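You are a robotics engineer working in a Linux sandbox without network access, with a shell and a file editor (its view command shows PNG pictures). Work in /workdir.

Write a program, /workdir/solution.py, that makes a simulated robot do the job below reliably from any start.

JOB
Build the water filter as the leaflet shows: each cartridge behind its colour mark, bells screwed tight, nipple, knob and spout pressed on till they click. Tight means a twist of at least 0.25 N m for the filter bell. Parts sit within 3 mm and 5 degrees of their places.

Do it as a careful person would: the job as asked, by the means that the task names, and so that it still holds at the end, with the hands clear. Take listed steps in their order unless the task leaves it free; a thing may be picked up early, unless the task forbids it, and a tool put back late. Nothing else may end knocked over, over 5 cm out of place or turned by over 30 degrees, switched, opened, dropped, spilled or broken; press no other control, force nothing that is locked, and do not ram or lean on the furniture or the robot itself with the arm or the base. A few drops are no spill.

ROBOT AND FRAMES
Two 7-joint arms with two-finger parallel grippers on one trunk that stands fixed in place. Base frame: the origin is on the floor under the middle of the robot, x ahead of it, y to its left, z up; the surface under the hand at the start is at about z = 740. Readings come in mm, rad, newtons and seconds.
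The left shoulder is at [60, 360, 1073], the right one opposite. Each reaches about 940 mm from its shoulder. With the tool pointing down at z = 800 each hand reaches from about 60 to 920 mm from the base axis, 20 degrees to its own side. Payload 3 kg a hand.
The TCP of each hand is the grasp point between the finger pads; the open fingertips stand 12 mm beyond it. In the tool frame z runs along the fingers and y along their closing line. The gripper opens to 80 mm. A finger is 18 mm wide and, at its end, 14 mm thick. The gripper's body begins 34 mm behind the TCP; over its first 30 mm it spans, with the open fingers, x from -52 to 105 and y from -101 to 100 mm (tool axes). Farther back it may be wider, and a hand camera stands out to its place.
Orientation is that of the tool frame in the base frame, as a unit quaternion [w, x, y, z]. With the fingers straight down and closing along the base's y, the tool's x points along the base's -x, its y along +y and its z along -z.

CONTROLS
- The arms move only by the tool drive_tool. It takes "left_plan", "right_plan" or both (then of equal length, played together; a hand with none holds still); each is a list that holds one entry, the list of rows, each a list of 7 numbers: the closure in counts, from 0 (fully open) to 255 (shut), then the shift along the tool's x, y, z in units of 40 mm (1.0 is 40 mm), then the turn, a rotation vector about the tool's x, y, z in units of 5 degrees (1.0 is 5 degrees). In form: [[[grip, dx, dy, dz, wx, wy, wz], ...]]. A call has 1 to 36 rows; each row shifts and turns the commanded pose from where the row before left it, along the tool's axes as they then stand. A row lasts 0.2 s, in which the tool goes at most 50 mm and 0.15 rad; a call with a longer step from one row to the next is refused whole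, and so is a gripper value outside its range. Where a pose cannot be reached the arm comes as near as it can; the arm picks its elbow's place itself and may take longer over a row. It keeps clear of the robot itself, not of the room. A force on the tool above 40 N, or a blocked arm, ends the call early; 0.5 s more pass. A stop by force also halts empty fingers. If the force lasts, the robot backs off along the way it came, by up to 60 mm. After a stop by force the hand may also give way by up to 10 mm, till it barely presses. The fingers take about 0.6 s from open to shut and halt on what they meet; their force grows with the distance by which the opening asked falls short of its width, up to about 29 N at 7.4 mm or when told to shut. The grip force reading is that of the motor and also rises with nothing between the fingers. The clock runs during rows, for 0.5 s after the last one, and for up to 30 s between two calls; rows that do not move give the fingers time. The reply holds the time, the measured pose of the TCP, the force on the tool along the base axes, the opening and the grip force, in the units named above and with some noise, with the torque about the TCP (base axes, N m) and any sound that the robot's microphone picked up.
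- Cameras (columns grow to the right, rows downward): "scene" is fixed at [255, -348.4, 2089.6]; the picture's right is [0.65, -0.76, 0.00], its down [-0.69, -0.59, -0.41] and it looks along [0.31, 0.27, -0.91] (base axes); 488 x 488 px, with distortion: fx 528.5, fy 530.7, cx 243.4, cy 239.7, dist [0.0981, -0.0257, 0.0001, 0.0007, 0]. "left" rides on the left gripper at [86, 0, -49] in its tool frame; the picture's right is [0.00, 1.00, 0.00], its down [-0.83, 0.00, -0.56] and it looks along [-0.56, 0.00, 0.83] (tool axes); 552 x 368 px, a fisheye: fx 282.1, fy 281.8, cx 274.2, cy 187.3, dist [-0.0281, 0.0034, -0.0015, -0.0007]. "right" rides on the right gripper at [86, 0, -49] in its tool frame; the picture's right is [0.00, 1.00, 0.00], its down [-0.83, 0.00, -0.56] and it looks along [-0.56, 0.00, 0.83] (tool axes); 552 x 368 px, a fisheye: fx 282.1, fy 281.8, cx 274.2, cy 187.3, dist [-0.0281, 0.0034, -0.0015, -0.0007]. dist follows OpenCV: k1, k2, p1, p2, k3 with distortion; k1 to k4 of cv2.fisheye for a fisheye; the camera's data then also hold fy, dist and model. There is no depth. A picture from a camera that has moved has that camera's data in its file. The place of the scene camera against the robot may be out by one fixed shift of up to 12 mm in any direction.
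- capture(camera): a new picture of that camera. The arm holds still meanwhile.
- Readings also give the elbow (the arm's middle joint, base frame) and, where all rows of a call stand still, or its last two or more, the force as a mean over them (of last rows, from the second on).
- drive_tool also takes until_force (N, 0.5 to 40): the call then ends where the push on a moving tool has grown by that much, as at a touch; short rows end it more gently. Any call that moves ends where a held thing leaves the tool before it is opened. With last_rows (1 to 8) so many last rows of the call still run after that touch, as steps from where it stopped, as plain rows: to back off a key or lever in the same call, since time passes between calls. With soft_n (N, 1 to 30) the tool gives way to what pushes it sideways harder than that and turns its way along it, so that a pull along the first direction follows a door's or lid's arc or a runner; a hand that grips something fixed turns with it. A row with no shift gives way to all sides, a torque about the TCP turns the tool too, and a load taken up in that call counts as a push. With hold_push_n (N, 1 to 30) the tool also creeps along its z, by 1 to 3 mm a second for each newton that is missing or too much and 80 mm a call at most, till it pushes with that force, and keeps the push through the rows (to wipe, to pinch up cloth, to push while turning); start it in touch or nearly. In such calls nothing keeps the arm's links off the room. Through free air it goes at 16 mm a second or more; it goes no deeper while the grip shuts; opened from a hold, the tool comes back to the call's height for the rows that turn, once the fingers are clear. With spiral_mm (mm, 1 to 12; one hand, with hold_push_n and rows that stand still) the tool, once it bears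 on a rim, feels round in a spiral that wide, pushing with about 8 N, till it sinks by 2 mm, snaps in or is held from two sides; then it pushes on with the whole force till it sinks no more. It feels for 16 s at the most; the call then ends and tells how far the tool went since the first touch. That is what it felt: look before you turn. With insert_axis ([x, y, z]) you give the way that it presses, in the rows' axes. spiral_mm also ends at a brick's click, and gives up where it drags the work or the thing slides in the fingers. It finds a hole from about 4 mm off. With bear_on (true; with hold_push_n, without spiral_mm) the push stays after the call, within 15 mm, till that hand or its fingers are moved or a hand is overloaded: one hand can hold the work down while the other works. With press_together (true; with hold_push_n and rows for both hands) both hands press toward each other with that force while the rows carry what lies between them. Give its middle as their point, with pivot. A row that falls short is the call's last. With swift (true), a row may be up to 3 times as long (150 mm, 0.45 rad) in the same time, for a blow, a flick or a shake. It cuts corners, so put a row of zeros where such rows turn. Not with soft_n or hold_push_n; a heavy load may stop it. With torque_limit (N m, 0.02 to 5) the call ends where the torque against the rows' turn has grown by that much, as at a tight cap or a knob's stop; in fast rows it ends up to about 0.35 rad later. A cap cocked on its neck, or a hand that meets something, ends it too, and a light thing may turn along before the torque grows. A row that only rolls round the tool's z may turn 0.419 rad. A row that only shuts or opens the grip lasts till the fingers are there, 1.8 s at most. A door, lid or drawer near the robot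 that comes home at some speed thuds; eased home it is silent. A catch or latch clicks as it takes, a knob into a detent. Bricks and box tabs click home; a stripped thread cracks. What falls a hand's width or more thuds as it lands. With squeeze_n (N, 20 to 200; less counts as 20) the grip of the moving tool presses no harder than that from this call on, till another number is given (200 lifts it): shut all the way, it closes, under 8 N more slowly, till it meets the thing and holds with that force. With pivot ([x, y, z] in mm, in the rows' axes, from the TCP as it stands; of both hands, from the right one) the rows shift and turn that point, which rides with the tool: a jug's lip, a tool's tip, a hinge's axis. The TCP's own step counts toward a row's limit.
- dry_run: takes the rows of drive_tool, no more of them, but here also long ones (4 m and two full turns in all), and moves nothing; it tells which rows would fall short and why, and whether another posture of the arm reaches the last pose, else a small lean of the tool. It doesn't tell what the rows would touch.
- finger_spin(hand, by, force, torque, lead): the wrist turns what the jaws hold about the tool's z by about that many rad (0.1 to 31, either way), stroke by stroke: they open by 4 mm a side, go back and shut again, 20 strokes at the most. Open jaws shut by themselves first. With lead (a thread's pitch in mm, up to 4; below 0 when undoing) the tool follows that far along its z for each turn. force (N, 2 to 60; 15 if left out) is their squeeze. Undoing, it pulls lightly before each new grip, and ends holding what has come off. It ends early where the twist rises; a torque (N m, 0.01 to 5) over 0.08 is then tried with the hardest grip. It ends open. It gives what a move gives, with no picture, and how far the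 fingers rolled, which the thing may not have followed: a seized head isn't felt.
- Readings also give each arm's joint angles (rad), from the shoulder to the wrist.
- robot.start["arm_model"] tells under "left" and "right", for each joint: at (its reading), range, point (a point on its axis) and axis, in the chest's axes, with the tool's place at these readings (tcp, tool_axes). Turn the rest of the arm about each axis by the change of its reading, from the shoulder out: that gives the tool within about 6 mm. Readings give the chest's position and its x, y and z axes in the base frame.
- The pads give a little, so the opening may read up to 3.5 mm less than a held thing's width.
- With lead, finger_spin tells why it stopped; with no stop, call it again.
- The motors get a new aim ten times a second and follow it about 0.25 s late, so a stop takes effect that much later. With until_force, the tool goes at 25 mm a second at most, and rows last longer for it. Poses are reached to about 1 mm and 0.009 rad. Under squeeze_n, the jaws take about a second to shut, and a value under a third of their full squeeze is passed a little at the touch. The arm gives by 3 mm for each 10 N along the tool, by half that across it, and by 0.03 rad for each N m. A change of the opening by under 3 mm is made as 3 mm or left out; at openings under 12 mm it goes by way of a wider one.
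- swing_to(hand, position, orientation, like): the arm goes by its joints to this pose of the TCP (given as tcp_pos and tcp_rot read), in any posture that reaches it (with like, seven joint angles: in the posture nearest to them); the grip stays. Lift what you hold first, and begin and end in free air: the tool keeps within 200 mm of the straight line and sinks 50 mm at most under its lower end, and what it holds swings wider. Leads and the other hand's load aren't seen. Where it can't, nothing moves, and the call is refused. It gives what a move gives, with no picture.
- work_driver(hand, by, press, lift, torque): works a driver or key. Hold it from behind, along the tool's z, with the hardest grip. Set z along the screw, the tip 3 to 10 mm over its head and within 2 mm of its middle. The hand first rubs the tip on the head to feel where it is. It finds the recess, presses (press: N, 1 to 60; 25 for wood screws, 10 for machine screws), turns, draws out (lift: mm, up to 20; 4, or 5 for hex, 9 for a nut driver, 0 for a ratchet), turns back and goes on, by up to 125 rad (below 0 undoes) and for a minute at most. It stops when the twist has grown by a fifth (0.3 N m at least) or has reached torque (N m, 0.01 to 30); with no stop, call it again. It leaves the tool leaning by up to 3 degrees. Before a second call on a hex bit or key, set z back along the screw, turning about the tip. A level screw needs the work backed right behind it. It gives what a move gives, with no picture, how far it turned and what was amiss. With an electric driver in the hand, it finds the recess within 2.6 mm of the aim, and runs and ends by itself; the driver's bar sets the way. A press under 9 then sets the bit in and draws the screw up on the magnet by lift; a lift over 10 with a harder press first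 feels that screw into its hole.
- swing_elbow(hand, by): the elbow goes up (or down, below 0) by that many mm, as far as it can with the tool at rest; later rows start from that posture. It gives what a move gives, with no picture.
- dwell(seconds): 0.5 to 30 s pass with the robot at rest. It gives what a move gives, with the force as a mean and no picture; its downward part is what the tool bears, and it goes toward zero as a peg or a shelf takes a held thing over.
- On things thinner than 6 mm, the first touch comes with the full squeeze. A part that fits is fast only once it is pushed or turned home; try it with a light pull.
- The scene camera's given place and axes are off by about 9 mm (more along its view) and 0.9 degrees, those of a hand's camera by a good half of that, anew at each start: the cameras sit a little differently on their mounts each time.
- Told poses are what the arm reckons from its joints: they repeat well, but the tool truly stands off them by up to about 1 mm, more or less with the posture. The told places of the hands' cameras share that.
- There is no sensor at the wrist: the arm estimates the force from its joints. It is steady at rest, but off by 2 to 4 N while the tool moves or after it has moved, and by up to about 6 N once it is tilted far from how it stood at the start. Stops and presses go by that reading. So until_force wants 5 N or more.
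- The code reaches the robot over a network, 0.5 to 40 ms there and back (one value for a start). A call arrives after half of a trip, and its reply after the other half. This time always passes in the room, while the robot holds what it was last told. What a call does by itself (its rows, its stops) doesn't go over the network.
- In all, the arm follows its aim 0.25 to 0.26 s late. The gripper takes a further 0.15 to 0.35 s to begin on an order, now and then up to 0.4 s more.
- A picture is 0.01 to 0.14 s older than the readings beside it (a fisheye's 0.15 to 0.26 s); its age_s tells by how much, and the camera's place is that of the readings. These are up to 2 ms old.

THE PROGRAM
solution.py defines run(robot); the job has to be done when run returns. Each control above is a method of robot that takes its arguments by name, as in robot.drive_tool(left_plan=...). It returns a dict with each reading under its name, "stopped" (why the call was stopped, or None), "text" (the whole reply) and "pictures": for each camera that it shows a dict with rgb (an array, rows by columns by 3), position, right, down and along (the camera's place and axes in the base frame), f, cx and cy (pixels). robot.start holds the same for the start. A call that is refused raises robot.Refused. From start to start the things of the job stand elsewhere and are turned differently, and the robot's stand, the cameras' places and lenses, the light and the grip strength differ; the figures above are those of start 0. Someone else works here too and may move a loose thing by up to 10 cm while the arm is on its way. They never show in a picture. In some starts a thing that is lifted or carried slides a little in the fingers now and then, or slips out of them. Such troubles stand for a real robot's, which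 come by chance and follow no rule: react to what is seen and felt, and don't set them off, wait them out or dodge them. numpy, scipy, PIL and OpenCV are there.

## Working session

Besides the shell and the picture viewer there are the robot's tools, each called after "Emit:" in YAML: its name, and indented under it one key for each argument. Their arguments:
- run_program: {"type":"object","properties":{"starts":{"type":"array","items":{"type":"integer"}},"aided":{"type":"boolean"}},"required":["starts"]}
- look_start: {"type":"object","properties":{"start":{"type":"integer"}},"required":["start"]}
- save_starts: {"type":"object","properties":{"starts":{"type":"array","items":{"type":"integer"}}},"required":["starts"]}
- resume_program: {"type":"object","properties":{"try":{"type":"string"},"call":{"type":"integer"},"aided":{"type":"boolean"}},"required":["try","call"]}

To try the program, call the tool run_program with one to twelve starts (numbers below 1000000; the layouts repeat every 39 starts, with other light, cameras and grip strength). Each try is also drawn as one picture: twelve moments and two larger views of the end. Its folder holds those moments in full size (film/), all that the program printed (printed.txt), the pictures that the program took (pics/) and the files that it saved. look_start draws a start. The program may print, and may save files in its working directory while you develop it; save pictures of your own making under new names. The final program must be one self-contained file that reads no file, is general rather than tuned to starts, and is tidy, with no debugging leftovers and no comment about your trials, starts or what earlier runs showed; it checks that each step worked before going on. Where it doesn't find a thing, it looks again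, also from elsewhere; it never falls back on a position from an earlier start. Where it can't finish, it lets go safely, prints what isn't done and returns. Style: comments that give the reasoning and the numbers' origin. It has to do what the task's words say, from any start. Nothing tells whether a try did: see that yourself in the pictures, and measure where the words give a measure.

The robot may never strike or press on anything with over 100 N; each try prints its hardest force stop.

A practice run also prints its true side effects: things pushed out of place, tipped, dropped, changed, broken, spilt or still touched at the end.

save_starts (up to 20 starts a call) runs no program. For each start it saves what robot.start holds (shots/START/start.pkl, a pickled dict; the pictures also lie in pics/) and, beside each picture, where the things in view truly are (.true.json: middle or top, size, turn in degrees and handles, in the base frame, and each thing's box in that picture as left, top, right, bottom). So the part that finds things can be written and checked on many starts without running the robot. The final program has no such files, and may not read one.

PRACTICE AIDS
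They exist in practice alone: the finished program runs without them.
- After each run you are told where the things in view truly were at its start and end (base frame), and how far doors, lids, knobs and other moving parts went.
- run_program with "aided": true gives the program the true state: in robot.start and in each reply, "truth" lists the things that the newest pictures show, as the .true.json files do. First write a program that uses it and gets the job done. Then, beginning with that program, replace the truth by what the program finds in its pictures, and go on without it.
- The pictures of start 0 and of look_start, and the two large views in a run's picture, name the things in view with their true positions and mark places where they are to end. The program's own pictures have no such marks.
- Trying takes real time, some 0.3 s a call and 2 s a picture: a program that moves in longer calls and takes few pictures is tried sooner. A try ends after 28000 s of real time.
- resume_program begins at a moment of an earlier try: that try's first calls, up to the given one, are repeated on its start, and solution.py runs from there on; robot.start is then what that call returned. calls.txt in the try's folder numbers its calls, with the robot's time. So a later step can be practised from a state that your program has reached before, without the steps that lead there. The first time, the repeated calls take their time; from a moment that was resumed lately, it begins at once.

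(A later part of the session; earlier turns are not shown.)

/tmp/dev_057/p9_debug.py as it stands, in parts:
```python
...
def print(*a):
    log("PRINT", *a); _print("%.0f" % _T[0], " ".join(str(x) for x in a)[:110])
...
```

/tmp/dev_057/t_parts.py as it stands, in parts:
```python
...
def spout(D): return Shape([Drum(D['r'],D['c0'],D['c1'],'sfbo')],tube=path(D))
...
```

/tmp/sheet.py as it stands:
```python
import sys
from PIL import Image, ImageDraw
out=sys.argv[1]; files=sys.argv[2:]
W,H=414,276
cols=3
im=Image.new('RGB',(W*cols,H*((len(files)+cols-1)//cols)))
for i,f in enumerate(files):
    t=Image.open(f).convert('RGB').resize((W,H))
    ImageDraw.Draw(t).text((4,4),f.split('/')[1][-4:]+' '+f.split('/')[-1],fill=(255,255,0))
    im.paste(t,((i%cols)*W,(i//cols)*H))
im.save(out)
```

View /tmp/s1121.png

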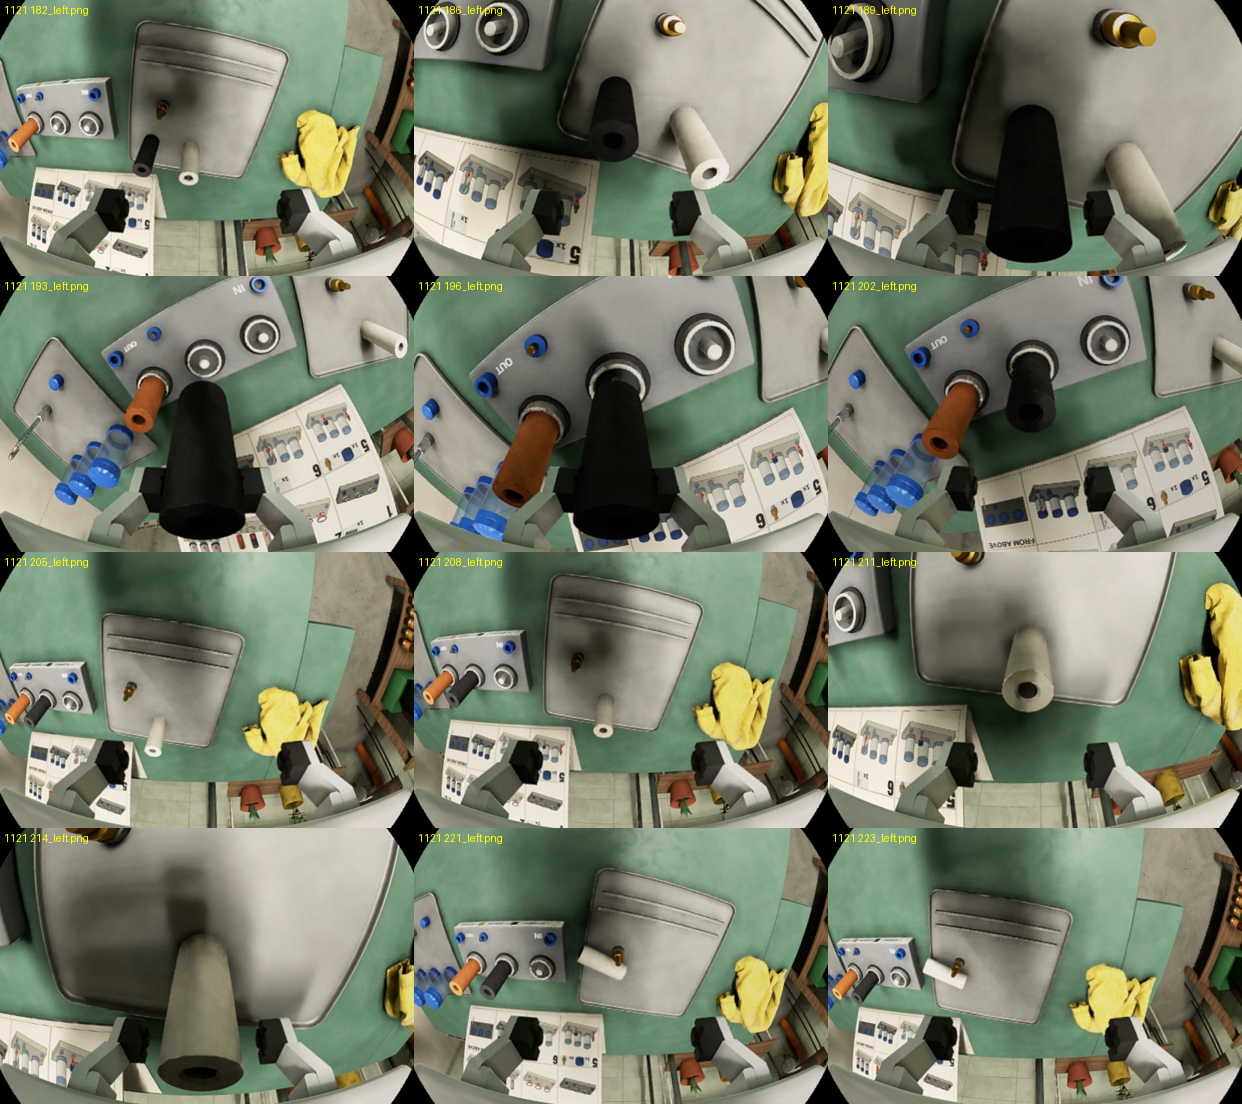

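```bash
cd /workdir && A=runs/057_start1116/pics; B=runs/057_start1119/pics; C=runs/057_start1114/pics; python3 /tmp/sheet.py /tmp/s2.png $A/{395,399,402,406,408,411}_right.png $B/{397,401,404,408,410,413}_right.png $C/{314,321,323}_right.png
```

```text
(no output)
```

View /tmp/s2.png

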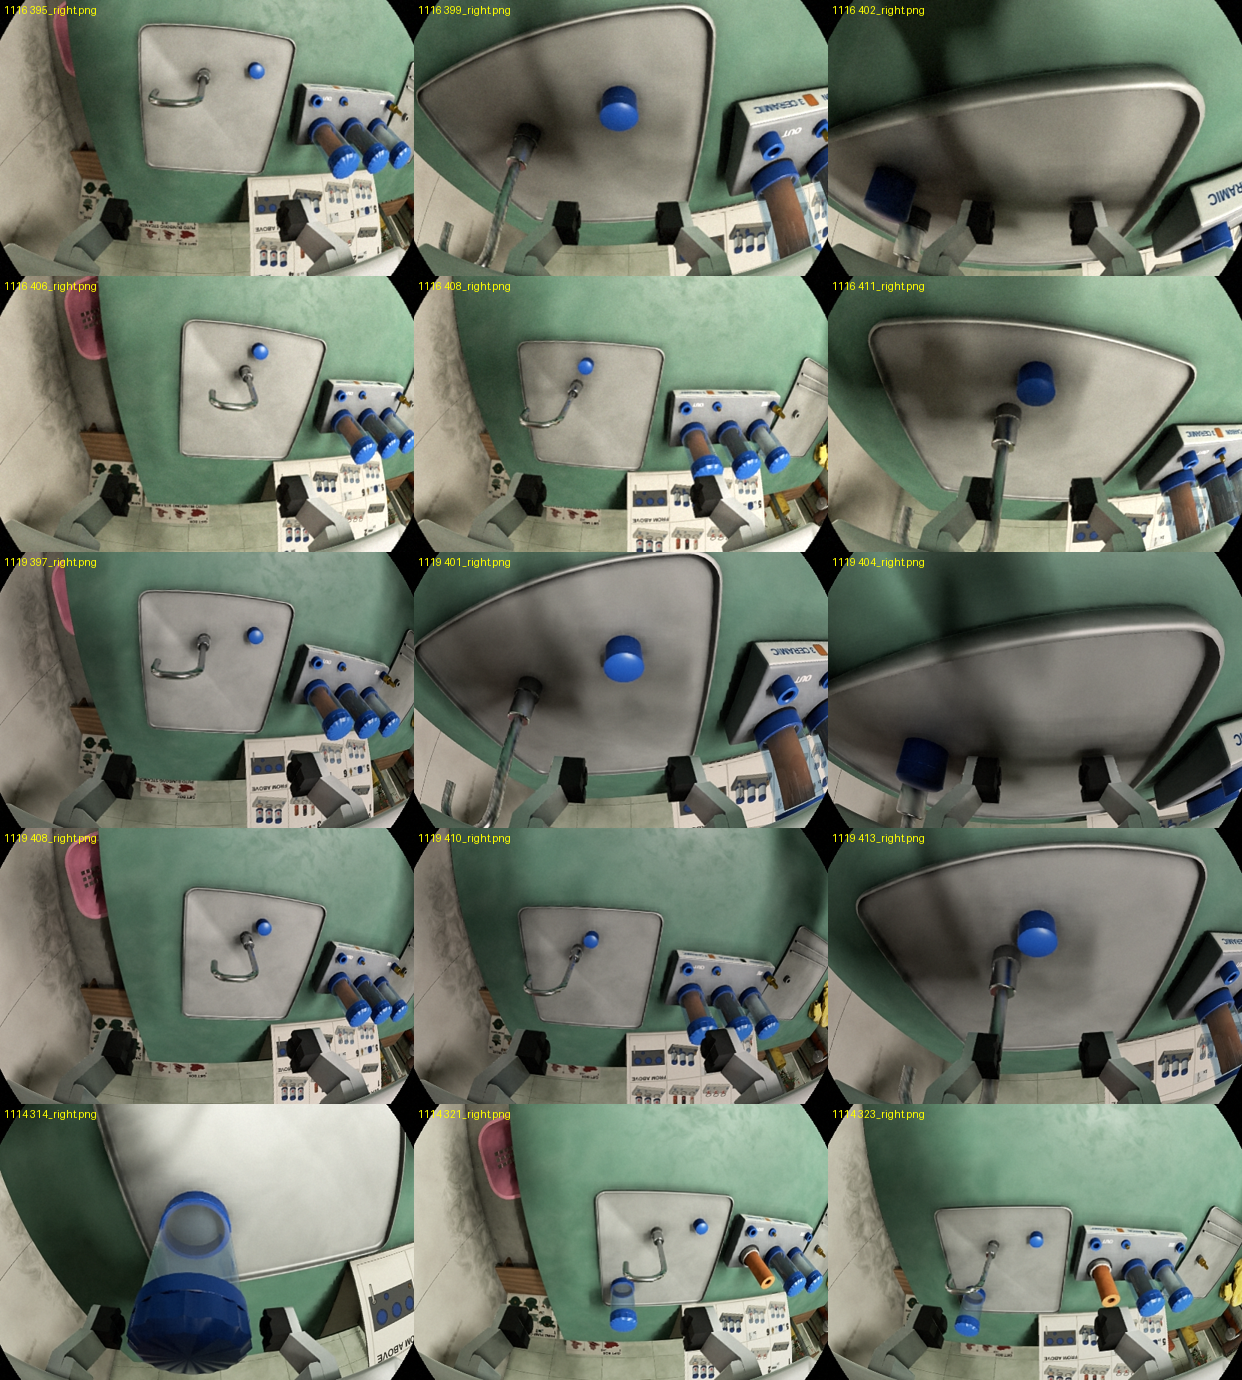

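Emit:
run_program:
  starts: [1124,1125,1126,1127,1128,1129,1130,1131,1132,1133,1134,1135]

```text
start 1124: the program ran to its end; ended at 900 s after 416 calls; force stops 0; side effects: none; picture: runs/058_start1124/film.png
truly, at the start (base frame, mm): filter base middle [660.0, -120.0, 769.0], turned -90.0 degrees; seal ring middle [612.0, 290.0, 754.0], turned -102.0 degrees; sediment cartridge middle [778.0, 165.0, 792.0], turned -102.0 degrees; seal ring middle [594.0, 204.0, 754.0], turned -102.0 degrees; carbon cartridge middle [760.0, 79.0, 792.0], turned -102.0 degrees; seal ring middle [576.0, 118.0, 754.0], turned -102.0 degrees; ceramic cartridge middle [796.0, 251.0, 792.0], turned -102.0 degrees; filter bell middle [751.0, -328.0, 804.0], turned -89.0 degrees; filter bell middle [752.0, -416.0, 804.0], turned -89.0 degrees; filter bell middle [754.0, -504.0, 804.0], turned -89.0 degrees; hose nipple middle [675.0, 116.0, 770.0], turned -102.0 degrees; swan spout middle [598.0, -471.0, 817.0], turned 1.0 degrees; tap knob middle [576.0, -350.0, 755.0], turned -89.0 degrees; aluminium tray middle [690.0, 184.0, 749.0], turned -102.0 degrees; baking tray middle [667.0, -418.0, 749.0], turned -89.0 degrees
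truly, at the end (base frame, mm): filter base middle [661.0, -120.0, 769.0], turned -92.0 degrees; seal ring middle [683.0, -206.0, 776.0], turned -131.0 degrees; sediment cartridge middle [687.0, -35.0, 822.0], turned -120.0 degrees; seal ring middle [684.0, -120.0, 776.0], turned -119.0 degrees; carbon cartridge middle [685.0, -120.0, 822.0], turned -103.0 degrees; seal ring middle [688.0, -35.0, 776.0], turned -118.0 degrees; ceramic cartridge middle [683.0, -206.0, 822.0], turned -118.0 degrees; filter bell middle [683.0, -206.0, 838.0], turned -68.0 degrees; filter bell middle [687.0, -34.0, 838.0], turned -43.0 degrees; filter bell middle [685.0, -120.0, 838.0], turned -54.0 degrees; hose nipple middle [621.0, -7.0, 800.0], turned -112.0 degrees; swan spout middle [586.0, -229.0, 848.0], turned -92.0 degrees; tap knob middle [617.0, -162.0, 791.0], turned -80.0 degrees; baking tray middle [667.0, -418.0, 749.0], turned -89.0 degrees; aluminium tray middle [690.0, 184.0, 749.0], turned -102.0 degrees
The filter is built.

start 1125: the program ran to its end; ended at 863 s after 431 calls; force stops 0; side effects: none; picture: runs/058_start1125/film.png
truly, at the start (base frame, mm): filter base middle [648.0, 23.0, 769.0], turned -88.0 degrees; seal ring middle [592.0, 454.0, 754.0], turned -97.0 degrees; sediment cartridge middle [768.0, 344.0, 792.0], turned -97.0 degrees; seal ring middle [582.0, 367.0, 754.0], turned -97.0 degrees; carbon cartridge middle [758.0, 256.0, 792.0], turned -97.0 degrees; seal ring middle [571.0, 279.0, 754.0], turned -97.0 degrees; ceramic cartridge middle [779.0, 431.0, 792.0], turned -97.0 degrees; filter bell middle [766.0, -194.0, 804.0], turned -88.0 degrees; filter bell middle [768.0, -282.0, 804.0], turned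 -88.0 degrees; filter bell middle [771.0, -370.0, 804.0], turned -88.0 degrees; hose nipple middle [671.0, 285.0, 770.0], turned -97.0 degrees; swan spout middle [615.0, -338.0, 817.0], turned 2.0 degrees; tap knob middle [592.0, -217.0, 755.0], turned -88.0 degrees; baking tray middle [683.0, -284.0, 749.0], turned -88.0 degrees; aluminium tray middle [679.0, 355.0, 749.0], turned -97.0 degrees
truly, at the end (base frame, mm): filter base middle [647.0, 23.0, 769.0], turned -90.0 degrees; seal ring middle [671.0, -62.0, 776.0], turned -128.0 degrees; sediment cartridge middle [670.0, 109.0, 822.0], turned -134.0 degrees; seal ring middle [670.0, 109.0, 776.0], turned -127.0 degrees; carbon cartridge middle [671.0, 24.0, 822.0], turned -94.0 degrees; seal ring middle [671.0, 23.0, 776.0], turned -119.0 degrees; ceramic cartridge middle [672.0, -62.0, 822.0], turned -148.0 degrees; filter bell middle [671.0, -62.0, 838.0], turned -82.0 degrees; filter bell middle [670.0, 110.0, 838.0], turned -81.0 degrees; filter bell middle [671.0, 24.0, 838.0], turned -67.0 degrees; hose nipple middle [603.0, 135.0, 800.0], turned -112.0 degrees; swan spout middle [575.0, -89.0, 848.0], turned -90.0 degrees; tap knob middle [604.0, -20.0, 791.0], turned -77.0 degrees; aluminium tray middle [679.0, 355.0, 749.0], turned -97.0 degrees; baking tray middle [683.0, -284.0, 749.0], turned -88.0 degrees
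The filter is built.

start 1126: the program ran to its end; ended at 860 s after 417 calls; force stops 0; side effects: none; picture: runs/058_start1126/film.png
truly, at the start (base frame, mm): filter base middle [668.0, -27.0, 769.0], turned -88.0 degrees; seal ring middle [592.0, 397.0, 754.0], turned -99.0 degrees; sediment cartridge middle [764.0, 281.0, 792.0], turned -99.0 degrees; seal ring middle [578.0, 310.0, 754.0], turned -99.0 degrees; carbon cartridge middle [750.0, 194.0, 792.0], turned -99.0 degrees; seal ring middle [565.0, 223.0, 754.0], turned -99.0 degrees; ceramic cartridge middle [778.0, 368.0, 792.0], turned -99.0 degrees; filter bell middle [751.0, -248.0, 804.0], turned -84.0 degrees; filter bell middle [760.0, -336.0, 804.0], turned -84.0 degrees; filter bell middle [770.0, -423.0, 804.0], turned -84.0 degrees; hose nipple middle [664.0, 225.0, 770.0], turned -99.0 degrees; swan spout middle [612.0, -404.0, 817.0], turned 6.0 degrees; tap knob middle [579.0, -285.0, 755.0], turned -84.0 degrees; aluminium tray middle [675.0, 295.0, 749.0], turned -99.0 degrees; baking tray middle [676.0, -345.0, 749.0], turned -84.0 degrees
truly, at the end (base frame, mm): filter base middle [668.0, -26.0, 769.0], turned -89.0 degrees; seal ring middle [694.0, -111.0, 776.0], turned -127.0 degrees; sediment cartridge middle [690.0, 60.0, 822.0], turned -119.0 degrees; seal ring middle [691.0, -26.0, 776.0], turned -117.0 degrees; carbon cartridge middle [691.0, -26.0, 822.0], turned -97.0 degrees; seal ring middle [690.0, 61.0, 776.0], turned -93.0 degrees; ceramic cartridge middle [693.0, -112.0, 822.0], turned -156.0 degrees; filter bell middle [692.0, -26.0, 838.0], turned -91.0 degrees; filter bell middle [694.0, -112.0, 838.0], turned -63.0 degrees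; filter bell middle [690.0, 60.0, 838.0], turned -40.0 degrees; hose nipple middle [622.0, 85.0, 800.0], turned -112.0 degrees; swan spout middle [598.0, -140.0, 848.0], turned -89.0 degrees; tap knob middle [626.0, -70.0, 791.0], turned -80.0 degrees; baking tray middle [676.0, -345.0, 749.0], turned -84.0 degrees; aluminium tray middle [675.0, 295.0, 749.0], turned -99.0 degrees
The filter is built.

start 1127: the program ran to its end; ended at 865 s after 424 calls; force stops 0; side effects: none; picture: runs/058_start1127/film.png
truly, at the start (base frame, mm): filter base middle [710.0, 30.0, 769.0], turned -90.0 degrees; seal ring middle [642.0, 439.0, 754.0], turned -98.0 degrees; sediment cartridge middle [817.0, 327.0, 792.0], turned -98.0 degrees; seal ring middle [630.0, 352.0, 754.0], turned -98.0 degrees; carbon cartridge middle [805.0, 240.0, 792.0], turned -98.0 degrees; seal ring middle [619.0, 265.0, 754.0], turned -98.0 degrees; ceramic cartridge middle [829.0, 414.0, 792.0], turned -98.0 degrees; filter bell middle [809.0, -216.0, 804.0], turned -96.0 degrees; filter bell middle [799.0, -303.0, 804.0], turned -96.0 degrees; filter bell middle [790.0, -391.0, 804.0], turned -96.0 degrees; hose nipple middle [718.0, 270.0, 770.0], turned -98.0 degrees; swan spout middle [639.0, -338.0, 817.0], turned -6.0 degrees; tap knob middle [633.0, -215.0, 755.0], turned -96.0 degrees; baking tray middle [715.0, -294.0, 749.0], turned -96.0 degrees; aluminium tray middle [728.0, 339.0, 749.0], turned -98.0 degrees
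truly, at the end (base frame, mm): filter base middle [710.0, 30.0, 769.0], turned -91.0 degrees; seal ring middle [732.0, -56.0, 776.0], turned -130.0 degrees; sediment cartridge middle [735.0, 115.0, 822.0], turned -126.0 degrees; seal ring middle [734.0, 29.0, 776.0], turned -123.0 degrees; carbon cartridge middle [734.0, 30.0, 822.0], turned -96.0 degrees; seal ring middle [736.0, 115.0, 776.0], turned -100.0 degrees; ceramic cartridge middle [733.0, -56.0, 822.0], turned -149.0 degrees; filter bell middle [736.0, 115.0, 838.0], turned -93.0 degrees; filter bell middle [734.0, 29.0, 838.0], turned -89.0 degrees; filter bell middle [733.0, -57.0, 838.0], turned -72.0 degrees; hose nipple middle [669.0, 143.0, 800.0], turned -110.0 degrees; swan spout middle [636.0, -81.0, 848.0], turned -92.0 degrees; tap knob middle [666.0, -12.0, 791.0], turned -80.0 degrees; aluminium tray middle [727.0, 339.0, 749.0], turned -98.0 degrees; baking tray middle [715.0, -294.0, 749.0], turned -96.0 degrees
The filter is built.

start 1128: the program ran to its end; ended at 946 s after 447 calls; force stops 0; side effects: none; picture: runs/058_start1128/film.png
truly, at the start (base frame, mm): filter base middle [664.0, -25.0, 769.0], turned -86.0 degrees; seal ring middle [612.0, 390.0, 754.0], turned -102.0 degrees; sediment cartridge middle [778.0, 265.0, 792.0], turned -102.0 degrees; seal ring middle [594.0, 304.0, 754.0], turned -102.0 degrees; carbon cartridge middle [760.0, 179.0, 792.0], turned -102.0 degrees; seal ring middle [576.0, 218.0, 754.0], turned -102.0 degrees; ceramic cartridge middle [796.0, 351.0, 792.0], turned -102.0 degrees; filter bell middle [769.0, -243.0, 804.0], turned -92.0 degrees; filter bell middle [766.0, -331.0, 804.0], turned -92.0 degrees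; filter bell middle [763.0, -419.0, 804.0], turned -92.0 degrees; hose nipple middle [675.0, 216.0, 770.0], turned -102.0 degrees; swan spout middle [609.0, -378.0, 817.0], turned -2.0 degrees; tap knob middle [593.0, -256.0, 755.0], turned -92.0 degrees; baking tray middle [681.0, -329.0, 749.0], turned -92.0 degrees; aluminium tray middle [690.0, 284.0, 749.0], turned -102.0 degrees; yellow t-shirt middle [810.0, 583.0, 766.0], its own corners (two of the hem, then the upper outer ends) [[775.0, 600.0, 742.0], [761.0, 581.0, 742.0], [809.0, 497.0, 741.0], [723.0, 680.0, 741.0]], the middle of its top edge [820.0, 637.0, 741.0], 24% lying open
truly, at the end (base frame, mm): filter base middle [666.0, -24.0, 769.0], turned -87.0 degrees; seal ring middle [694.0, -108.0, 776.0], turned -134.0 degrees; sediment cartridge middle [685.0, 63.0, 822.0], turned -121.0 degrees; seal ring middle [685.0, 63.0, 776.0], turned -127.0 degrees; carbon cartridge middle [689.0, -23.0, 822.0], turned -94.0 degrees; seal ring middle [689.0, -23.0, 776.0], turned -123.0 degrees; ceramic cartridge middle [694.0, -108.0, 822.0], turned -154.0 degrees; filter bell middle [694.0, -109.0, 838.0], turned -80.0 degrees; filter bell middle [690.0, -23.0, 838.0], turned -91.0 degrees; filter bell middle [685.0, 63.0, 838.0], turned -33.0 degrees; hose nipple middle [617.0, 85.0, 800.0], turned -109.0 degrees; swan spout middle [600.0, -140.0, 848.0], turned -87.0 degrees; tap knob middle [625.0, -70.0, 791.0], turned -75.0 degrees; baking tray middle [681.0, -328.0, 749.0], turned -92.0 degrees; aluminium tray middle [690.0, 284.0, 749.0], turned -102.0 degrees
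nipple: the nipple did not click
The filter is built.

start 1129: the program ran to its end; ended at 888 s after 427 calls; force stops 0; side effects: none; picture: runs/058_start1129/film.png
truly, at the start (base frame, mm): filter base middle [695.0, -76.0, 769.0], turned -86.0 degrees; seal ring middle [644.0, 350.0, 754.0], turned -100.0 degrees; sediment cartridge middle [814.0, 232.0, 792.0], turned -100.0 degrees; seal ring middle [629.0, 263.0, 754.0], turned -100.0 degrees; carbon cartridge middle [799.0, 145.0, 792.0], turned -100.0 degrees; seal ring middle [614.0, 176.0, 754.0], turned -100.0 degrees; ceramic cartridge middle [829.0, 318.0, 792.0], turned -100.0 degrees; filter bell middle [821.0, -302.0, 804.0], turned -90.0 degrees; filter bell middle [821.0, -390.0, 804.0], turned -90.0 degrees; filter bell middle [821.0, -478.0, 804.0], turned -90.0 degrees; hose nipple middle [714.0, 178.0, 770.0], turned -100.0 degrees; swan spout middle [666.0, -441.0, 817.0], turned 0.0 degrees; tap knob middle [646.0, -319.0, 755.0], turned -90.0 degrees; aluminium tray middle [725.0, 247.0, 749.0], turned -100.0 degrees; baking tray middle [736.0, -389.0, 749.0], turned -90.0 degrees
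truly, at the end (base frame, mm): filter base middle [696.0, -76.0, 769.0], turned -87.0 degrees; seal ring middle [719.0, -74.0, 776.0], turned -123.0 degrees; sediment cartridge middle [716.0, 11.0, 822.0], turned -119.0 degrees; seal ring middle [724.0, -160.0, 776.0], turned -127.0 degrees; carbon cartridge middle [720.0, -75.0, 822.0], turned -98.0 degrees; seal ring middle [716.0, 11.0, 776.0], turned -123.0 degrees; ceramic cartridge middle [724.0, -160.0, 822.0], turned -111.0 degrees; filter bell middle [724.0, -161.0, 838.0], turned -76.0 degrees; filter bell middle [716.0, 11.0, 838.0], turned -39.0 degrees; filter bell middle [720.0, -75.0, 838.0], turned -56.0 degrees; hose nipple middle [648.0, 34.0, 800.0], turned -113.0 degrees; swan spout middle [629.0, -191.0, 848.0], turned -87.0 degrees; tap knob middle [655.0, -121.0, 791.0], turned -77.0 degrees; baking tray middle [736.0, -389.0, 749.0], turned -90.0 degrees; aluminium tray middle [725.0, 247.0, 749.0], turned -100.0 degrees
The filter is built.

start 1130: the program ran to its end; ended at 878 s after 417 calls; force stops 0; side effects: none; picture: runs/058_start1130/film.png
truly, at the start (base frame, mm): filter base middle [666.0, -125.0, 769.0], turned -94.0 degrees; seal ring middle [611.0, 297.0, 754.0], turned -97.0 degrees; sediment cartridge middle [787.0, 187.0, 792.0], turned -97.0 degrees; seal ring middle [600.0, 209.0, 754.0], turned -97.0 degrees; carbon cartridge middle [776.0, 99.0, 792.0], turned -97.0 degrees; seal ring middle [590.0, 122.0, 754.0], turned -97.0 degrees; ceramic cartridge middle [798.0, 274.0, 792.0], turned -97.0 degrees; filter bell middle [775.0, -337.0, 804.0], turned -90.0 degrees; filter bell middle [775.0, -425.0, 804.0], turned -90.0 degrees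; filter bell middle [775.0, -513.0, 804.0], turned -90.0 degrees; hose nipple middle [689.0, 128.0, 770.0], turned -97.0 degrees; swan spout middle [620.0, -477.0, 817.0], turned 0.0 degrees; tap knob middle [600.0, -355.0, 755.0], turned -90.0 degrees; aluminium tray middle [698.0, 198.0, 749.0], turned -97.0 degrees; baking tray middle [690.0, -425.0, 749.0], turned -90.0 degrees
truly, at the end (base frame, mm): filter base middle [665.0, -124.0, 769.0], turned -94.0 degrees; seal ring middle [694.0, -40.0, 776.0], turned -133.0 degrees; sediment cartridge middle [694.0, -40.0, 822.0], turned -115.0 degrees; seal ring middle [688.0, -125.0, 776.0], turned -134.0 degrees; carbon cartridge middle [688.0, -126.0, 822.0], turned -99.0 degrees; seal ring middle [682.0, -211.0, 776.0], turned -130.0 degrees; ceramic cartridge middle [682.0, -211.0, 822.0], turned -112.0 degrees; filter bell middle [689.0, -126.0, 838.0], turned -77.0 degrees; filter bell middle [695.0, -40.0, 838.0], turned -46.0 degrees; filter bell middle [682.0, -212.0, 838.0], turned -61.0 degrees; hose nipple middle [630.0, -9.0, 800.0], turned -114.0 degrees; swan spout middle [585.0, -232.0, 848.0], turned -92.0 degrees; tap knob middle [619.0, -164.0, 791.0], turned -57.0 degrees; baking tray middle [690.0, -425.0, 749.0], turned -90.0 degrees; aluminium tray middle [698.0, 198.0, 749.0], turned -97.0 degrees
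The filter is built.

start 1131: the program ran to its end; ended at 875 s after 431 calls; force stops 0; side effects: none; picture: runs/058_start1131/film.png
truly, at the start (base frame, mm): filter base middle [667.0, -27.0, 769.0], turned -89.0 degrees; seal ring middle [598.0, 386.0, 754.0], turned -96.0 degrees; sediment cartridge middle [776.0, 279.0, 792.0], turned -96.0 degrees; seal ring middle [589.0, 299.0, 754.0], turned -96.0 degrees; carbon cartridge middle [766.0, 192.0, 792.0], turned -96.0 degrees; seal ring middle [579.0, 211.0, 754.0], turned -96.0 degrees; ceramic cartridge middle [785.0, 367.0, 792.0], turned -96.0 degrees; filter bell middle [750.0, -240.0, 804.0], turned -88.0 degrees; filter bell middle [754.0, -328.0, 804.0], turned -88.0 degrees; filter bell middle [757.0, -416.0, 804.0], turned -88.0 degrees; hose nipple middle [679.0, 219.0, 770.0], turned -96.0 degrees; swan spout middle [601.0, -386.0, 817.0], turned 2.0 degrees; tap knob middle [576.0, -265.0, 755.0], turned -88.0 degrees; baking tray middle [669.0, -332.0, 749.0], turned -88.0 degrees; aluminium tray middle [686.0, 289.0, 749.0], turned -96.0 degrees; filter leaflet middle [956.0, -34.0, 873.0], turned -90.0 degrees
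truly, at the end (base frame, mm): filter base middle [666.0, -25.0, 769.0], turned -90.0 degrees; seal ring middle [689.0, -26.0, 776.0], turned -119.0 degrees; sediment cartridge middle [690.0, 60.0, 822.0], turned -116.0 degrees; seal ring middle [690.0, 61.0, 776.0], turned -127.0 degrees; carbon cartridge middle [689.0, -26.0, 822.0], turned -95.0 degrees; seal ring middle [689.0, -111.0, 776.0], turned -128.0 degrees; ceramic cartridge middle [690.0, -111.0, 822.0], turned -154.0 degrees; filter bell middle [690.0, -111.0, 838.0], turned -76.0 degrees; filter bell middle [690.0, -25.0, 838.0], turned -91.0 degrees; filter bell middle [690.0, 61.0, 838.0], turned -36.0 degrees; hose nipple middle [623.0, 87.0, 800.0], turned -110.0 degrees; swan spout middle [593.0, -137.0, 848.0], turned -90.0 degrees; tap knob middle [623.0, -68.0, 791.0], turned -76.0 degrees; baking tray middle [669.0, -331.0, 749.0], turned -88.0 degrees; aluminium tray middle [686.0, 289.0, 749.0], turned -96.0 degrees
The filter is built.

start 1132: the program ran to its end; ended at 927 s after 455 calls; force stops 0; side effects: none; picture: runs/058_start1132/film.png
truly, at the start (base frame, mm): filter base middle [648.0, -26.0, 769.0], turned -96.0 degrees; seal ring middle [593.0, 399.0, 754.0], turned -98.0 degrees; sediment cartridge middle [767.0, 286.0, 792.0], turned -98.0 degrees; seal ring middle [581.0, 312.0, 754.0], turned -98.0 degrees; carbon cartridge middle [755.0, 199.0, 792.0], turned -98.0 degrees; seal ring middle [569.0, 224.0, 754.0], turned -98.0 degrees; ceramic cartridge middle [779.0, 373.0, 792.0], turned -98.0 degrees; filter bell middle [771.0, -263.0, 804.0], turned -95.0 degrees; filter bell middle [763.0, -351.0, 804.0], turned -95.0 degrees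; filter bell middle [756.0, -439.0, 804.0], turned -95.0 degrees; hose nipple middle [668.0, 229.0, 770.0], turned -98.0 degrees; swan spout middle [604.0, -389.0, 817.0], turned -5.0 degrees; tap knob middle [595.0, -266.0, 755.0], turned -95.0 degrees; baking tray middle [678.0, -344.0, 749.0], turned -95.0 degrees; aluminium tray middle [678.0, 298.0, 749.0], turned -98.0 degrees
truly, at the end (base frame, mm): filter base middle [649.0, -25.0, 769.0], turned -97.0 degrees; seal ring middle [673.0, -27.0, 776.0], turned -136.0 degrees; sediment cartridge middle [683.0, 57.0, 822.0], turned -124.0 degrees; seal ring middle [683.0, 58.0, 776.0], turned -133.0 degrees; carbon cartridge middle [673.0, -27.0, 822.0], turned -98.0 degrees; seal ring middle [664.0, -113.0, 776.0], turned -131.0 degrees; ceramic cartridge middle [664.0, -113.0, 822.0], turned -152.0 degrees; filter bell middle [673.0, -28.0, 838.0], turned -84.0 degrees; filter bell middle [683.0, 58.0, 838.0], turned -86.0 degrees; filter bell middle [664.0, -113.0, 838.0], turned -72.0 degrees; hose nipple middle [620.0, 91.0, 800.0], turned -111.0 degrees; swan spout middle [565.0, -128.0, 848.0], turned -97.0 degrees; tap knob middle [602.0, -63.0, 791.0], turned -87.0 degrees; baking tray middle [678.0, -344.0, 749.0], turned -95.0 degrees; aluminium tray middle [678.0, 298.0, 749.0], turned -98.0 degrees
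seal ring 1: the ring does not lie flat round the neck
The filter is built.

start 1133: the program ran to its end; ended at 848 s after 422 calls; force stops 0; side effects: none; picture: runs/058_start1133/film.png
truly, at the start (base frame, mm): filter base middle [671.0, 21.0, 769.0], turned -89.0 degrees; seal ring middle [607.0, 451.0, 754.0], turned -100.0 degrees; sediment cartridge middle [777.0, 333.0, 792.0], turned -100.0 degrees; seal ring middle [592.0, 364.0, 754.0], turned -100.0 degrees; carbon cartridge middle [762.0, 246.0, 792.0], turned -100.0 degrees; seal ring middle [577.0, 277.0, 754.0], turned -100.0 degrees; ceramic cartridge middle [792.0, 419.0, 792.0], turned -100.0 degrees; filter bell middle [752.0, -200.0, 804.0], turned -92.0 degrees; filter bell middle [748.0, -288.0, 804.0], turned -92.0 degrees; filter bell middle [745.0, -375.0, 804.0], turned -92.0 degrees; hose nipple middle [677.0, 279.0, 770.0], turned -100.0 degrees; swan spout middle [591.0, -333.0, 817.0], turned -2.0 degrees; tap knob middle [576.0, -211.0, 755.0], turned -92.0 degrees; aluminium tray middle [688.0, 348.0, 749.0], turned -100.0 degrees; baking tray middle [663.0, -284.0, 749.0], turned -92.0 degrees
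truly, at the end (base frame, mm): filter base middle [673.0, 22.0, 769.0], turned -90.0 degrees; seal ring middle [697.0, -65.0, 776.0], turned -127.0 degrees; sediment cartridge middle [698.0, 107.0, 822.0], turned -132.0 degrees; seal ring middle [697.0, 21.0, 776.0], turned -113.0 degrees; carbon cartridge middle [696.0, 22.0, 822.0], turned -95.0 degrees; seal ring middle [697.0, 107.0, 776.0], turned -108.0 degrees; ceramic cartridge middle [696.0, -64.0, 822.0], turned -149.0 degrees; filter bell middle [696.0, -65.0, 838.0], turned -83.0 degrees; filter bell middle [697.0, 107.0, 838.0], turned -86.0 degrees; filter bell middle [697.0, 21.0, 838.0], turned -67.0 degrees; hose nipple middle [631.0, 134.0, 800.0], turned -116.0 degrees; swan spout middle [600.0, -90.0, 848.0], turned -91.0 degrees; tap knob middle [629.0, -21.0, 791.0], turned -78.0 degrees; aluminium tray middle [688.0, 348.0, 749.0], turned -100.0 degrees; baking tray middle [663.0, -284.0, 749.0], turned -92.0 degrees
The filter is built.

start 1134: the program ran to its end; ended at 914 s after 445 calls; force stops 0; side effects: none; picture: runs/058_start1134/film.png
truly, at the start (base frame, mm): filter base middle [660.0, -20.0, 769.0], turned -90.0 degrees; seal ring middle [612.0, 390.0, 754.0], turned -102.0 degrees; sediment cartridge middle [778.0, 265.0, 792.0], turned -102.0 degrees; seal ring middle [594.0, 304.0, 754.0], turned -102.0 degrees; carbon cartridge middle [760.0, 179.0, 792.0], turned -102.0 degrees; seal ring middle [576.0, 218.0, 754.0], turned -102.0 degrees; ceramic cartridge middle [796.0, 351.0, 792.0], turned -102.0 degrees; filter bell middle [762.0, -267.0, 804.0], turned -93.0 degrees; filter bell middle [758.0, -355.0, 804.0], turned -93.0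 degrees; filter bell middle [753.0, -443.0, 804.0], turned -93.0 degrees; hose nipple middle [675.0, 215.0, 770.0], turned -102.0 degrees; swan spout middle [600.0, -399.0, 817.0], turned -3.0 degrees; tap knob middle [586.0, -277.0, 755.0], turned -93.0 degrees; aluminium tray middle [690.0, 284.0, 749.0], turned -102.0 degrees; filter leaflet middle [956.0, -34.0, 873.0], turned -90.0 degrees
truly, at the end (base frame, mm): filter base middle [660.0, -20.0, 769.0], turned -91.0 degrees; seal ring middle [684.0, -19.0, 776.0], turned -131.0 degrees; sediment cartridge middle [685.0, 66.0, 822.0], turned -121.0 degrees; seal ring middle [685.0, 66.0, 776.0], turned -127.0 degrees; carbon cartridge middle [684.0, -20.0, 822.0], turned -100.0 degrees; seal ring middle [682.0, -105.0, 776.0], turned -126.0 degrees; ceramic cartridge middle [682.0, -105.0, 822.0], turned -154.0 degrees; filter bell middle [682.0, -106.0, 838.0], turned -82.0 degrees; filter bell middle [686.0, 66.0, 838.0], turned -92.0 degrees; filter bell middle [684.0, -20.0, 838.0], turned -64.0 degrees; hose nipple middle [619.0, 93.0, 800.0], turned -112.0 degrees; swan spout middle [586.0, -130.0, 848.0], turned -91.0 degrees; tap knob middle [616.0, -62.0, 791.0], turned -80.0 degrees; baking tray middle [673.0, -351.0, 749.0], turned -93.0 degrees; aluminium tray middle [690.0, 284.0, 749.0], turned -102.0 degrees
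seal ring 1: the ring does not lie flat round the neck
The filter is built.

start 1135: the program ran to its end; ended at 919 s after 434 calls; force stops 0; side effects: none; picture: runs/058_start1135/film.png
truly, at the start (base frame, mm): filter base middle [726.0, -24.0, 769.0], turned -92.0 degrees; seal ring middle [662.0, 391.0, 754.0], turned -102.0 degrees; sediment cartridge middle [828.0, 265.0, 792.0], turned -102.0 degrees; seal ring middle [644.0, 304.0, 754.0], turned -102.0 degrees; carbon cartridge middle [810.0, 179.0, 792.0], turned -102.0 degrees; seal ring middle [626.0, 218.0, 754.0], turned -102.0 degrees; ceramic cartridge middle [846.0, 351.0, 792.0], turned -102.0 degrees; filter bell middle [819.0, -260.0, 804.0], turned -91.0 degrees; filter bell middle [816.0, -348.0, 804.0], turned -91.0 degrees; filter bell middle [814.0, -436.0, 804.0], turned -91.0 degrees; hose nipple middle [725.0, 216.0, 770.0], turned -102.0 degrees; swan spout middle [660.0, -396.0, 817.0], turned -1.0 degrees; tap knob middle [643.0, -273.0, 755.0], turned -91.0 degrees; aluminium tray middle [740.0, 284.0, 749.0], turned -102.0 degrees; baking tray middle [731.0, -346.0, 749.0], turned -91.0 degrees
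truly, at the end (base frame, mm): filter base middle [727.0, -23.0, 769.0], turned -93.0 degrees; seal ring middle [746.0, -110.0, 776.0], turned -116.0 degrees; sediment cartridge middle [754.0, 62.0, 822.0], turned -125.0 degrees; seal ring middle [755.0, 62.0, 776.0], turned -135.0 degrees; carbon cartridge middle [750.0, -25.0, 822.0], turned -94.0 degrees; seal ring middle [750.0, -24.0, 776.0], turned -123.0 degrees; ceramic cartridge middle [747.0, -110.0, 822.0], turned -156.0 degrees; filter bell middle [751.0, -24.0, 838.0], turned -78.0 degrees; filter bell middle [754.0, 62.0, 838.0], turned -90.0 degrees; filter bell middle [747.0, -110.0, 838.0], turned -74.0 degrees; hose nipple middle [689.0, 91.0, 800.0], turned -113.0 degrees; swan spout middle [650.0, -131.0, 848.0], turned -93.0 degrees; tap knob middle [682.0, -64.0, 791.0], turned -79.0 degrees; baking tray middle [731.0, -346.0, 749.0], turned -91.0 degrees; aluminium tray middle [740.0, 284.0, 749.0], turned -102.0 degrees
setting on bell 1: the right hand was stopped in row 3 (right hand): the held thing left the tool; the commanded pose is now the measured one
The filter is built.
```

```bash
cd /workdir && cat > /tmp/chk058.py <<'E'
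import numpy as np
# base x,y,yaw | rings | white, black, orange | bells | nipple | spout(x,y,yaw) | knob   (true end poses of run 058)
D={
1124:((661,-120,-92),[(683,-206),(684,-120),(688,-35)],[(687,-35),(685,-120),(683,-206)],[(683,-206),(687,-34),(685,-120)],(621,-7),(586,-229,-92),(617,-162)),
1125:((647,23,-90),[(671,-62),(670,109),(671,23)],[(670,109),(671,24),(672,-62)],[(671,-62),(670,110),(671,24)],(603,135),(575,-89,-90),(604,-20)),
1126:((668,-26,-89),[(694,-111),(691,-26),(690,61)],[(690,60),(691,-26),(693,-112)],[(692,-26),(694,-112),(690,60)],(622,85),(598,-140,-89),(626,-70)),
1127:((710,30,-91),[(732,-56),(734,29),(736,115)],[(735,115),(734,30),(733,-56)],[(736,115),(734,29),(733,-57)],(669,143),(636,-81,-92),(666,-12)),
1128:((666,-24,-87),[(694,-108),(685,63),(689,-23)],[(685,63),(689,-23),(694,-108)],[(694,-109),(690,-23),(685,63)],(617,85),(600,-140,-87),(625,-70)),
1129:((696,-76,-87),[(719,-74),(724,-160),(716,11)],[(716,11),(720,-75),(724,-160)],[(724,-161),(716,11),(720,-75)],(648,34),(629,-191,-87),(655,-121)),
1130:((665,-124,-94),[(694,-40),(688,-125),(682,-211)],[(694,-40),(688,-126),(682,-211)],[(689,-126),(695,-40),(682,-212)],(630,-9),(585,-232,-92),(619,-164)),
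1131:((666,-25,-90),[(689,-26),(690,61),(689,-111)],[(690,60),(689,-26),(690,-111)],[(690,-111),(690,-25),(690,61)],(623,87),(593,-137,-90),(623,-68)),
1132:((649,-25,-97),[(673,-27),(683,58),(664,-113)],[(683,57),(673,-27),(664,-113)],[(673,-28),(683,58),(664,-113)],(620,91),(565,-128,-97),(602,-63)),
1133:((673,22,-90),[(697,-65),(697,21),(697,107)],[(698,107),(696,22),(696,-64)],[(696,-65),(697,107),(697,21)],(631,134),(600,-90,-91),(629,-21)),
1134:((660,-20,-91),[(684,-19),(685,66),(682,-105)],[(685,66),(684,-20),(682,-105)],[(682,-106),(686,66),(684,-20)],(619,93),(586,-130,-91),(616,-62)),
1135:((727,-23,-93),[(746,-110),(755,62),(750,-24)],[(754,62),(750,-25),(747,-110)],[(751,-24),(754,62),(747,-110)],(689,91),(650,-131,-93),(682,-64)),
}
N=np.array([(-86,24),(0,24),(86,24)])
for s,(b,r,c,be,n,sp,k) in D.items():
    a=np.radians(b[2]); R=np.array([[np.cos(a),-np.sin(a)],[np.sin(a),np.cos(a)]])
    L=lambda p:(np.array(p[:2])-b[:2])@R
    near=lambda ps:max(np.linalg.norm(N-L(p),axis=1).min() for p in ps)
    print(s,'ring %.1f cart %.1f bell %.1f nipple %.1f knob %.1f spout %.1f dyaw %d'%(near(r),max(np.linalg.norm(N[i]-L(c[i])) for i in range(3)),near(be),
      np.linalg.norm(L(n)-(-112.3,-42.9)),np.linalg.norm(L(k)-(43.1,-42.9)),np.linalg.norm(L(sp)-(112.3,-71.6)),sp[2]-b[2]))
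E
python3 /tmp/chk058.py
for s in 1128 1135; do echo == $s; ls runs/058_start$s/pics | grep png | tail -n +50 | tr '\n' ' '; echo; done
```

```text
1124 ring 1.3 cart 1.3 bell 1.3 nipple 1.3 knob 0.6 spout 0.9 dyaw 0
1125 ring 1.0 cart 1.4 bell 1.4 nipple 1.1 knob 0.1 spout 0.5 dyaw 0
1126 ring 1.1 cart 1.1 bell 0.7 nipple 1.3 knob 0.2 spout 0.6 dyaw 0
1127 ring 0.8 cart 0.8 bell 0.8 nipple 0.1 knob 0.5 spout 0.5 dyaw -1
1128 ring 1.0 cart 1.0 bell 0.6 nipple 0.9 knob 0.8 spout 0.4 dyaw 0
1129 ring 1.2 cart 0.8 bell 0.6 nipple 0.7 knob 0.5 spout 1.6 dyaw 0
1130 ring 1.2 cart 1.1 bell 1.1 nipple 0.0 knob 0.2 spout 1.2 dyaw 2
1131 ring 1.4 cart 1.4 bell 0.0 nipple 0.3 knob 0.1 spout 1.4 dyaw 0
1132 ring 1.7 cart 1.7 bell 1.7 nipple 0.7 knob 0.9 spout 0.8 dyaw 0
1133 ring 1.0 cart 1.4 bell 1.4 nipple 0.9 knob 1.1 spout 1.4 dyaw -1
1134 ring 1.5 cart 1.5 bell 0.7 nipple 0.1 knob 0.5 spout 1.1 dyaw 0
1135 ring 1.0 cart 1.5 bell 1.5 nipple 1.1 knob 0.2 spout 0.6 dyaw 0
== 1128
204_left.png 206_left.png 213_left.png 216_left.png 218_left.png 222_left.png 225_left.png 229_left.png 231_left.png 238_left.png 242_right.png 244_right.png 248_right.png 251_right.png 255_right.png 257_right.png 264_right.png 267_left.png 276_left.png 280_right.png 282_right.png 286_right.png 289_right.png 293_right.png 295_right.png 301_right.png 304_right.png 313_right.png 316_right.png 318_right.png 321_right.png 325_right.png 329_right.png 331_right.png 337_right.png 339_right.png 348_right.png 352_left.png 354_left.png 357_left.png 360_left.png 364_left.png 366_left.png 388_left.png 390_left.png 409_left.png 413_right.png 415_right.png 419_right.png 422_right.png 426_right.png 428_right.png 448_right.png 452_right.png 454_right.png 457_right.png 460_right.png 464_right.png 466_right.png 482_right.png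 492_right.png 
== 1135
199_left.png 201_left.png 208_left.png 211_left.png 213_left.png 216_left.png 220_left.png 224_left.png 226_left.png 233_left.png 237_right.png 239_right.png 243_right.png 246_right.png 252_right.png 254_right.png 258_right.png 261_right.png 265_right.png 267_right.png 274_right.png 277_left.png 286_left.png 290_right.png 292_right.png 296_right.png 299_right.png 303_right.png 305_right.png 311_right.png 313_right.png 323_right.png 326_right.png 328_right.png 331_right.png 334_right.png 339_right.png 341_right.png 347_right.png 349_right.png 358_right.png 362_left.png 364_left.png 367_left.png 370_left.png 374_left.png 376_left.png 398_left.png 402_right.png 404_right.png 408_right.png 411_right.png 415_right.png 417_right.png 437_right.png 441_right.png 443_right.png 446_right.png 449_right.png 453_right.png 455_right.png 470_right.png 480_right.png 
```

View /workdir/runs/058_start1135/film.png

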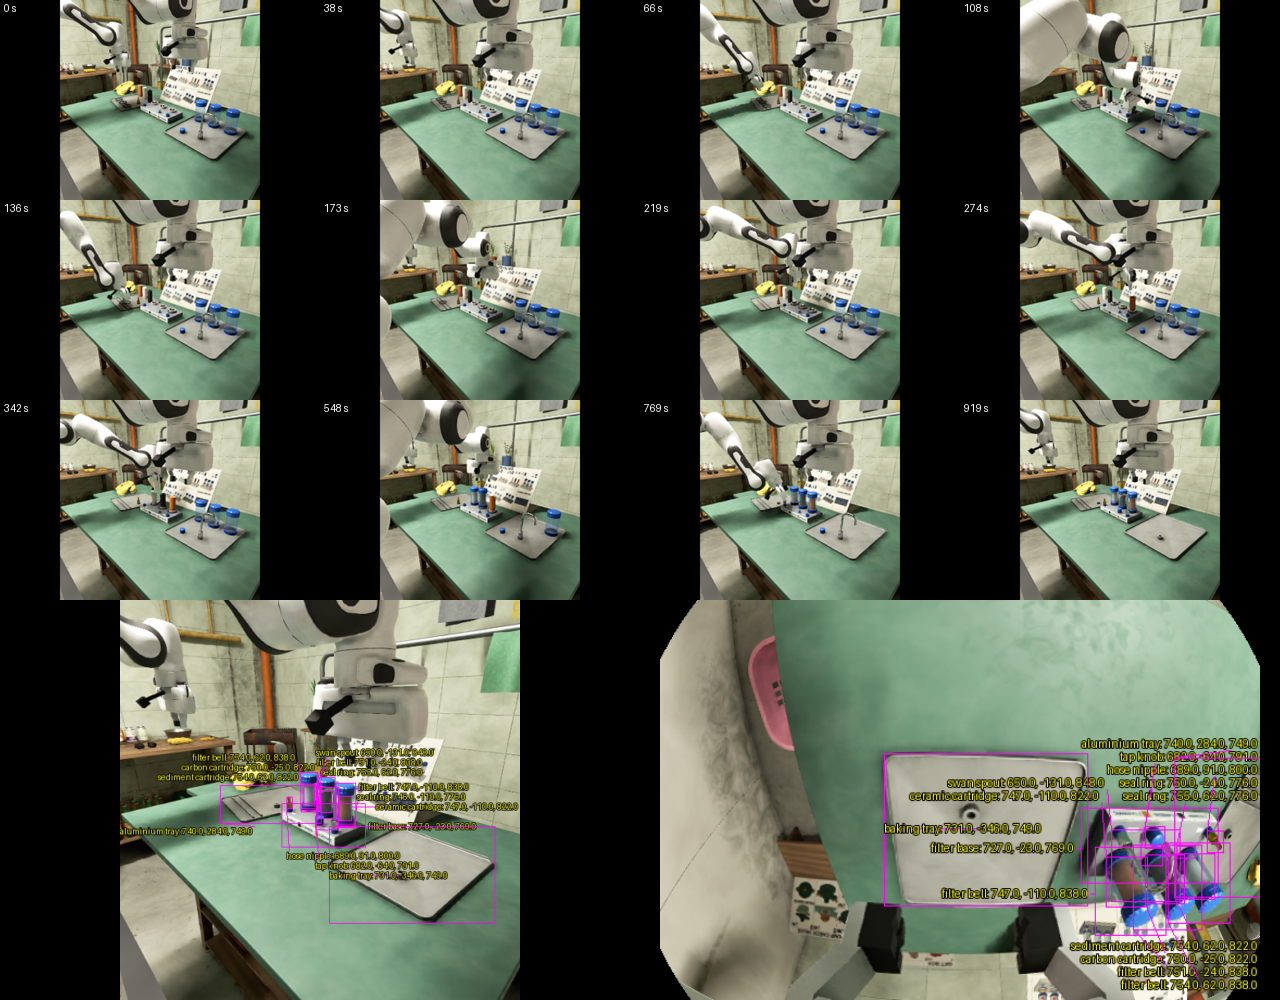

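```bash
cd /workdir && A=runs/058_start1128/pics; B=runs/058_start1135/pics; python3 /tmp/sheet.py /tmp/s3.png $A/{360,364,366,388,390,409}_left.png $B/{246,252,254}_right.png; cmp solution.py /tmp/solution_057.py && cmp solution.py runs/058_start1135/solution.py && echo "unchanged"; grep -n -E "open\(|np\.load|pickle|imread|imwrite|truth" solution.py
```

```text
unchanged
```

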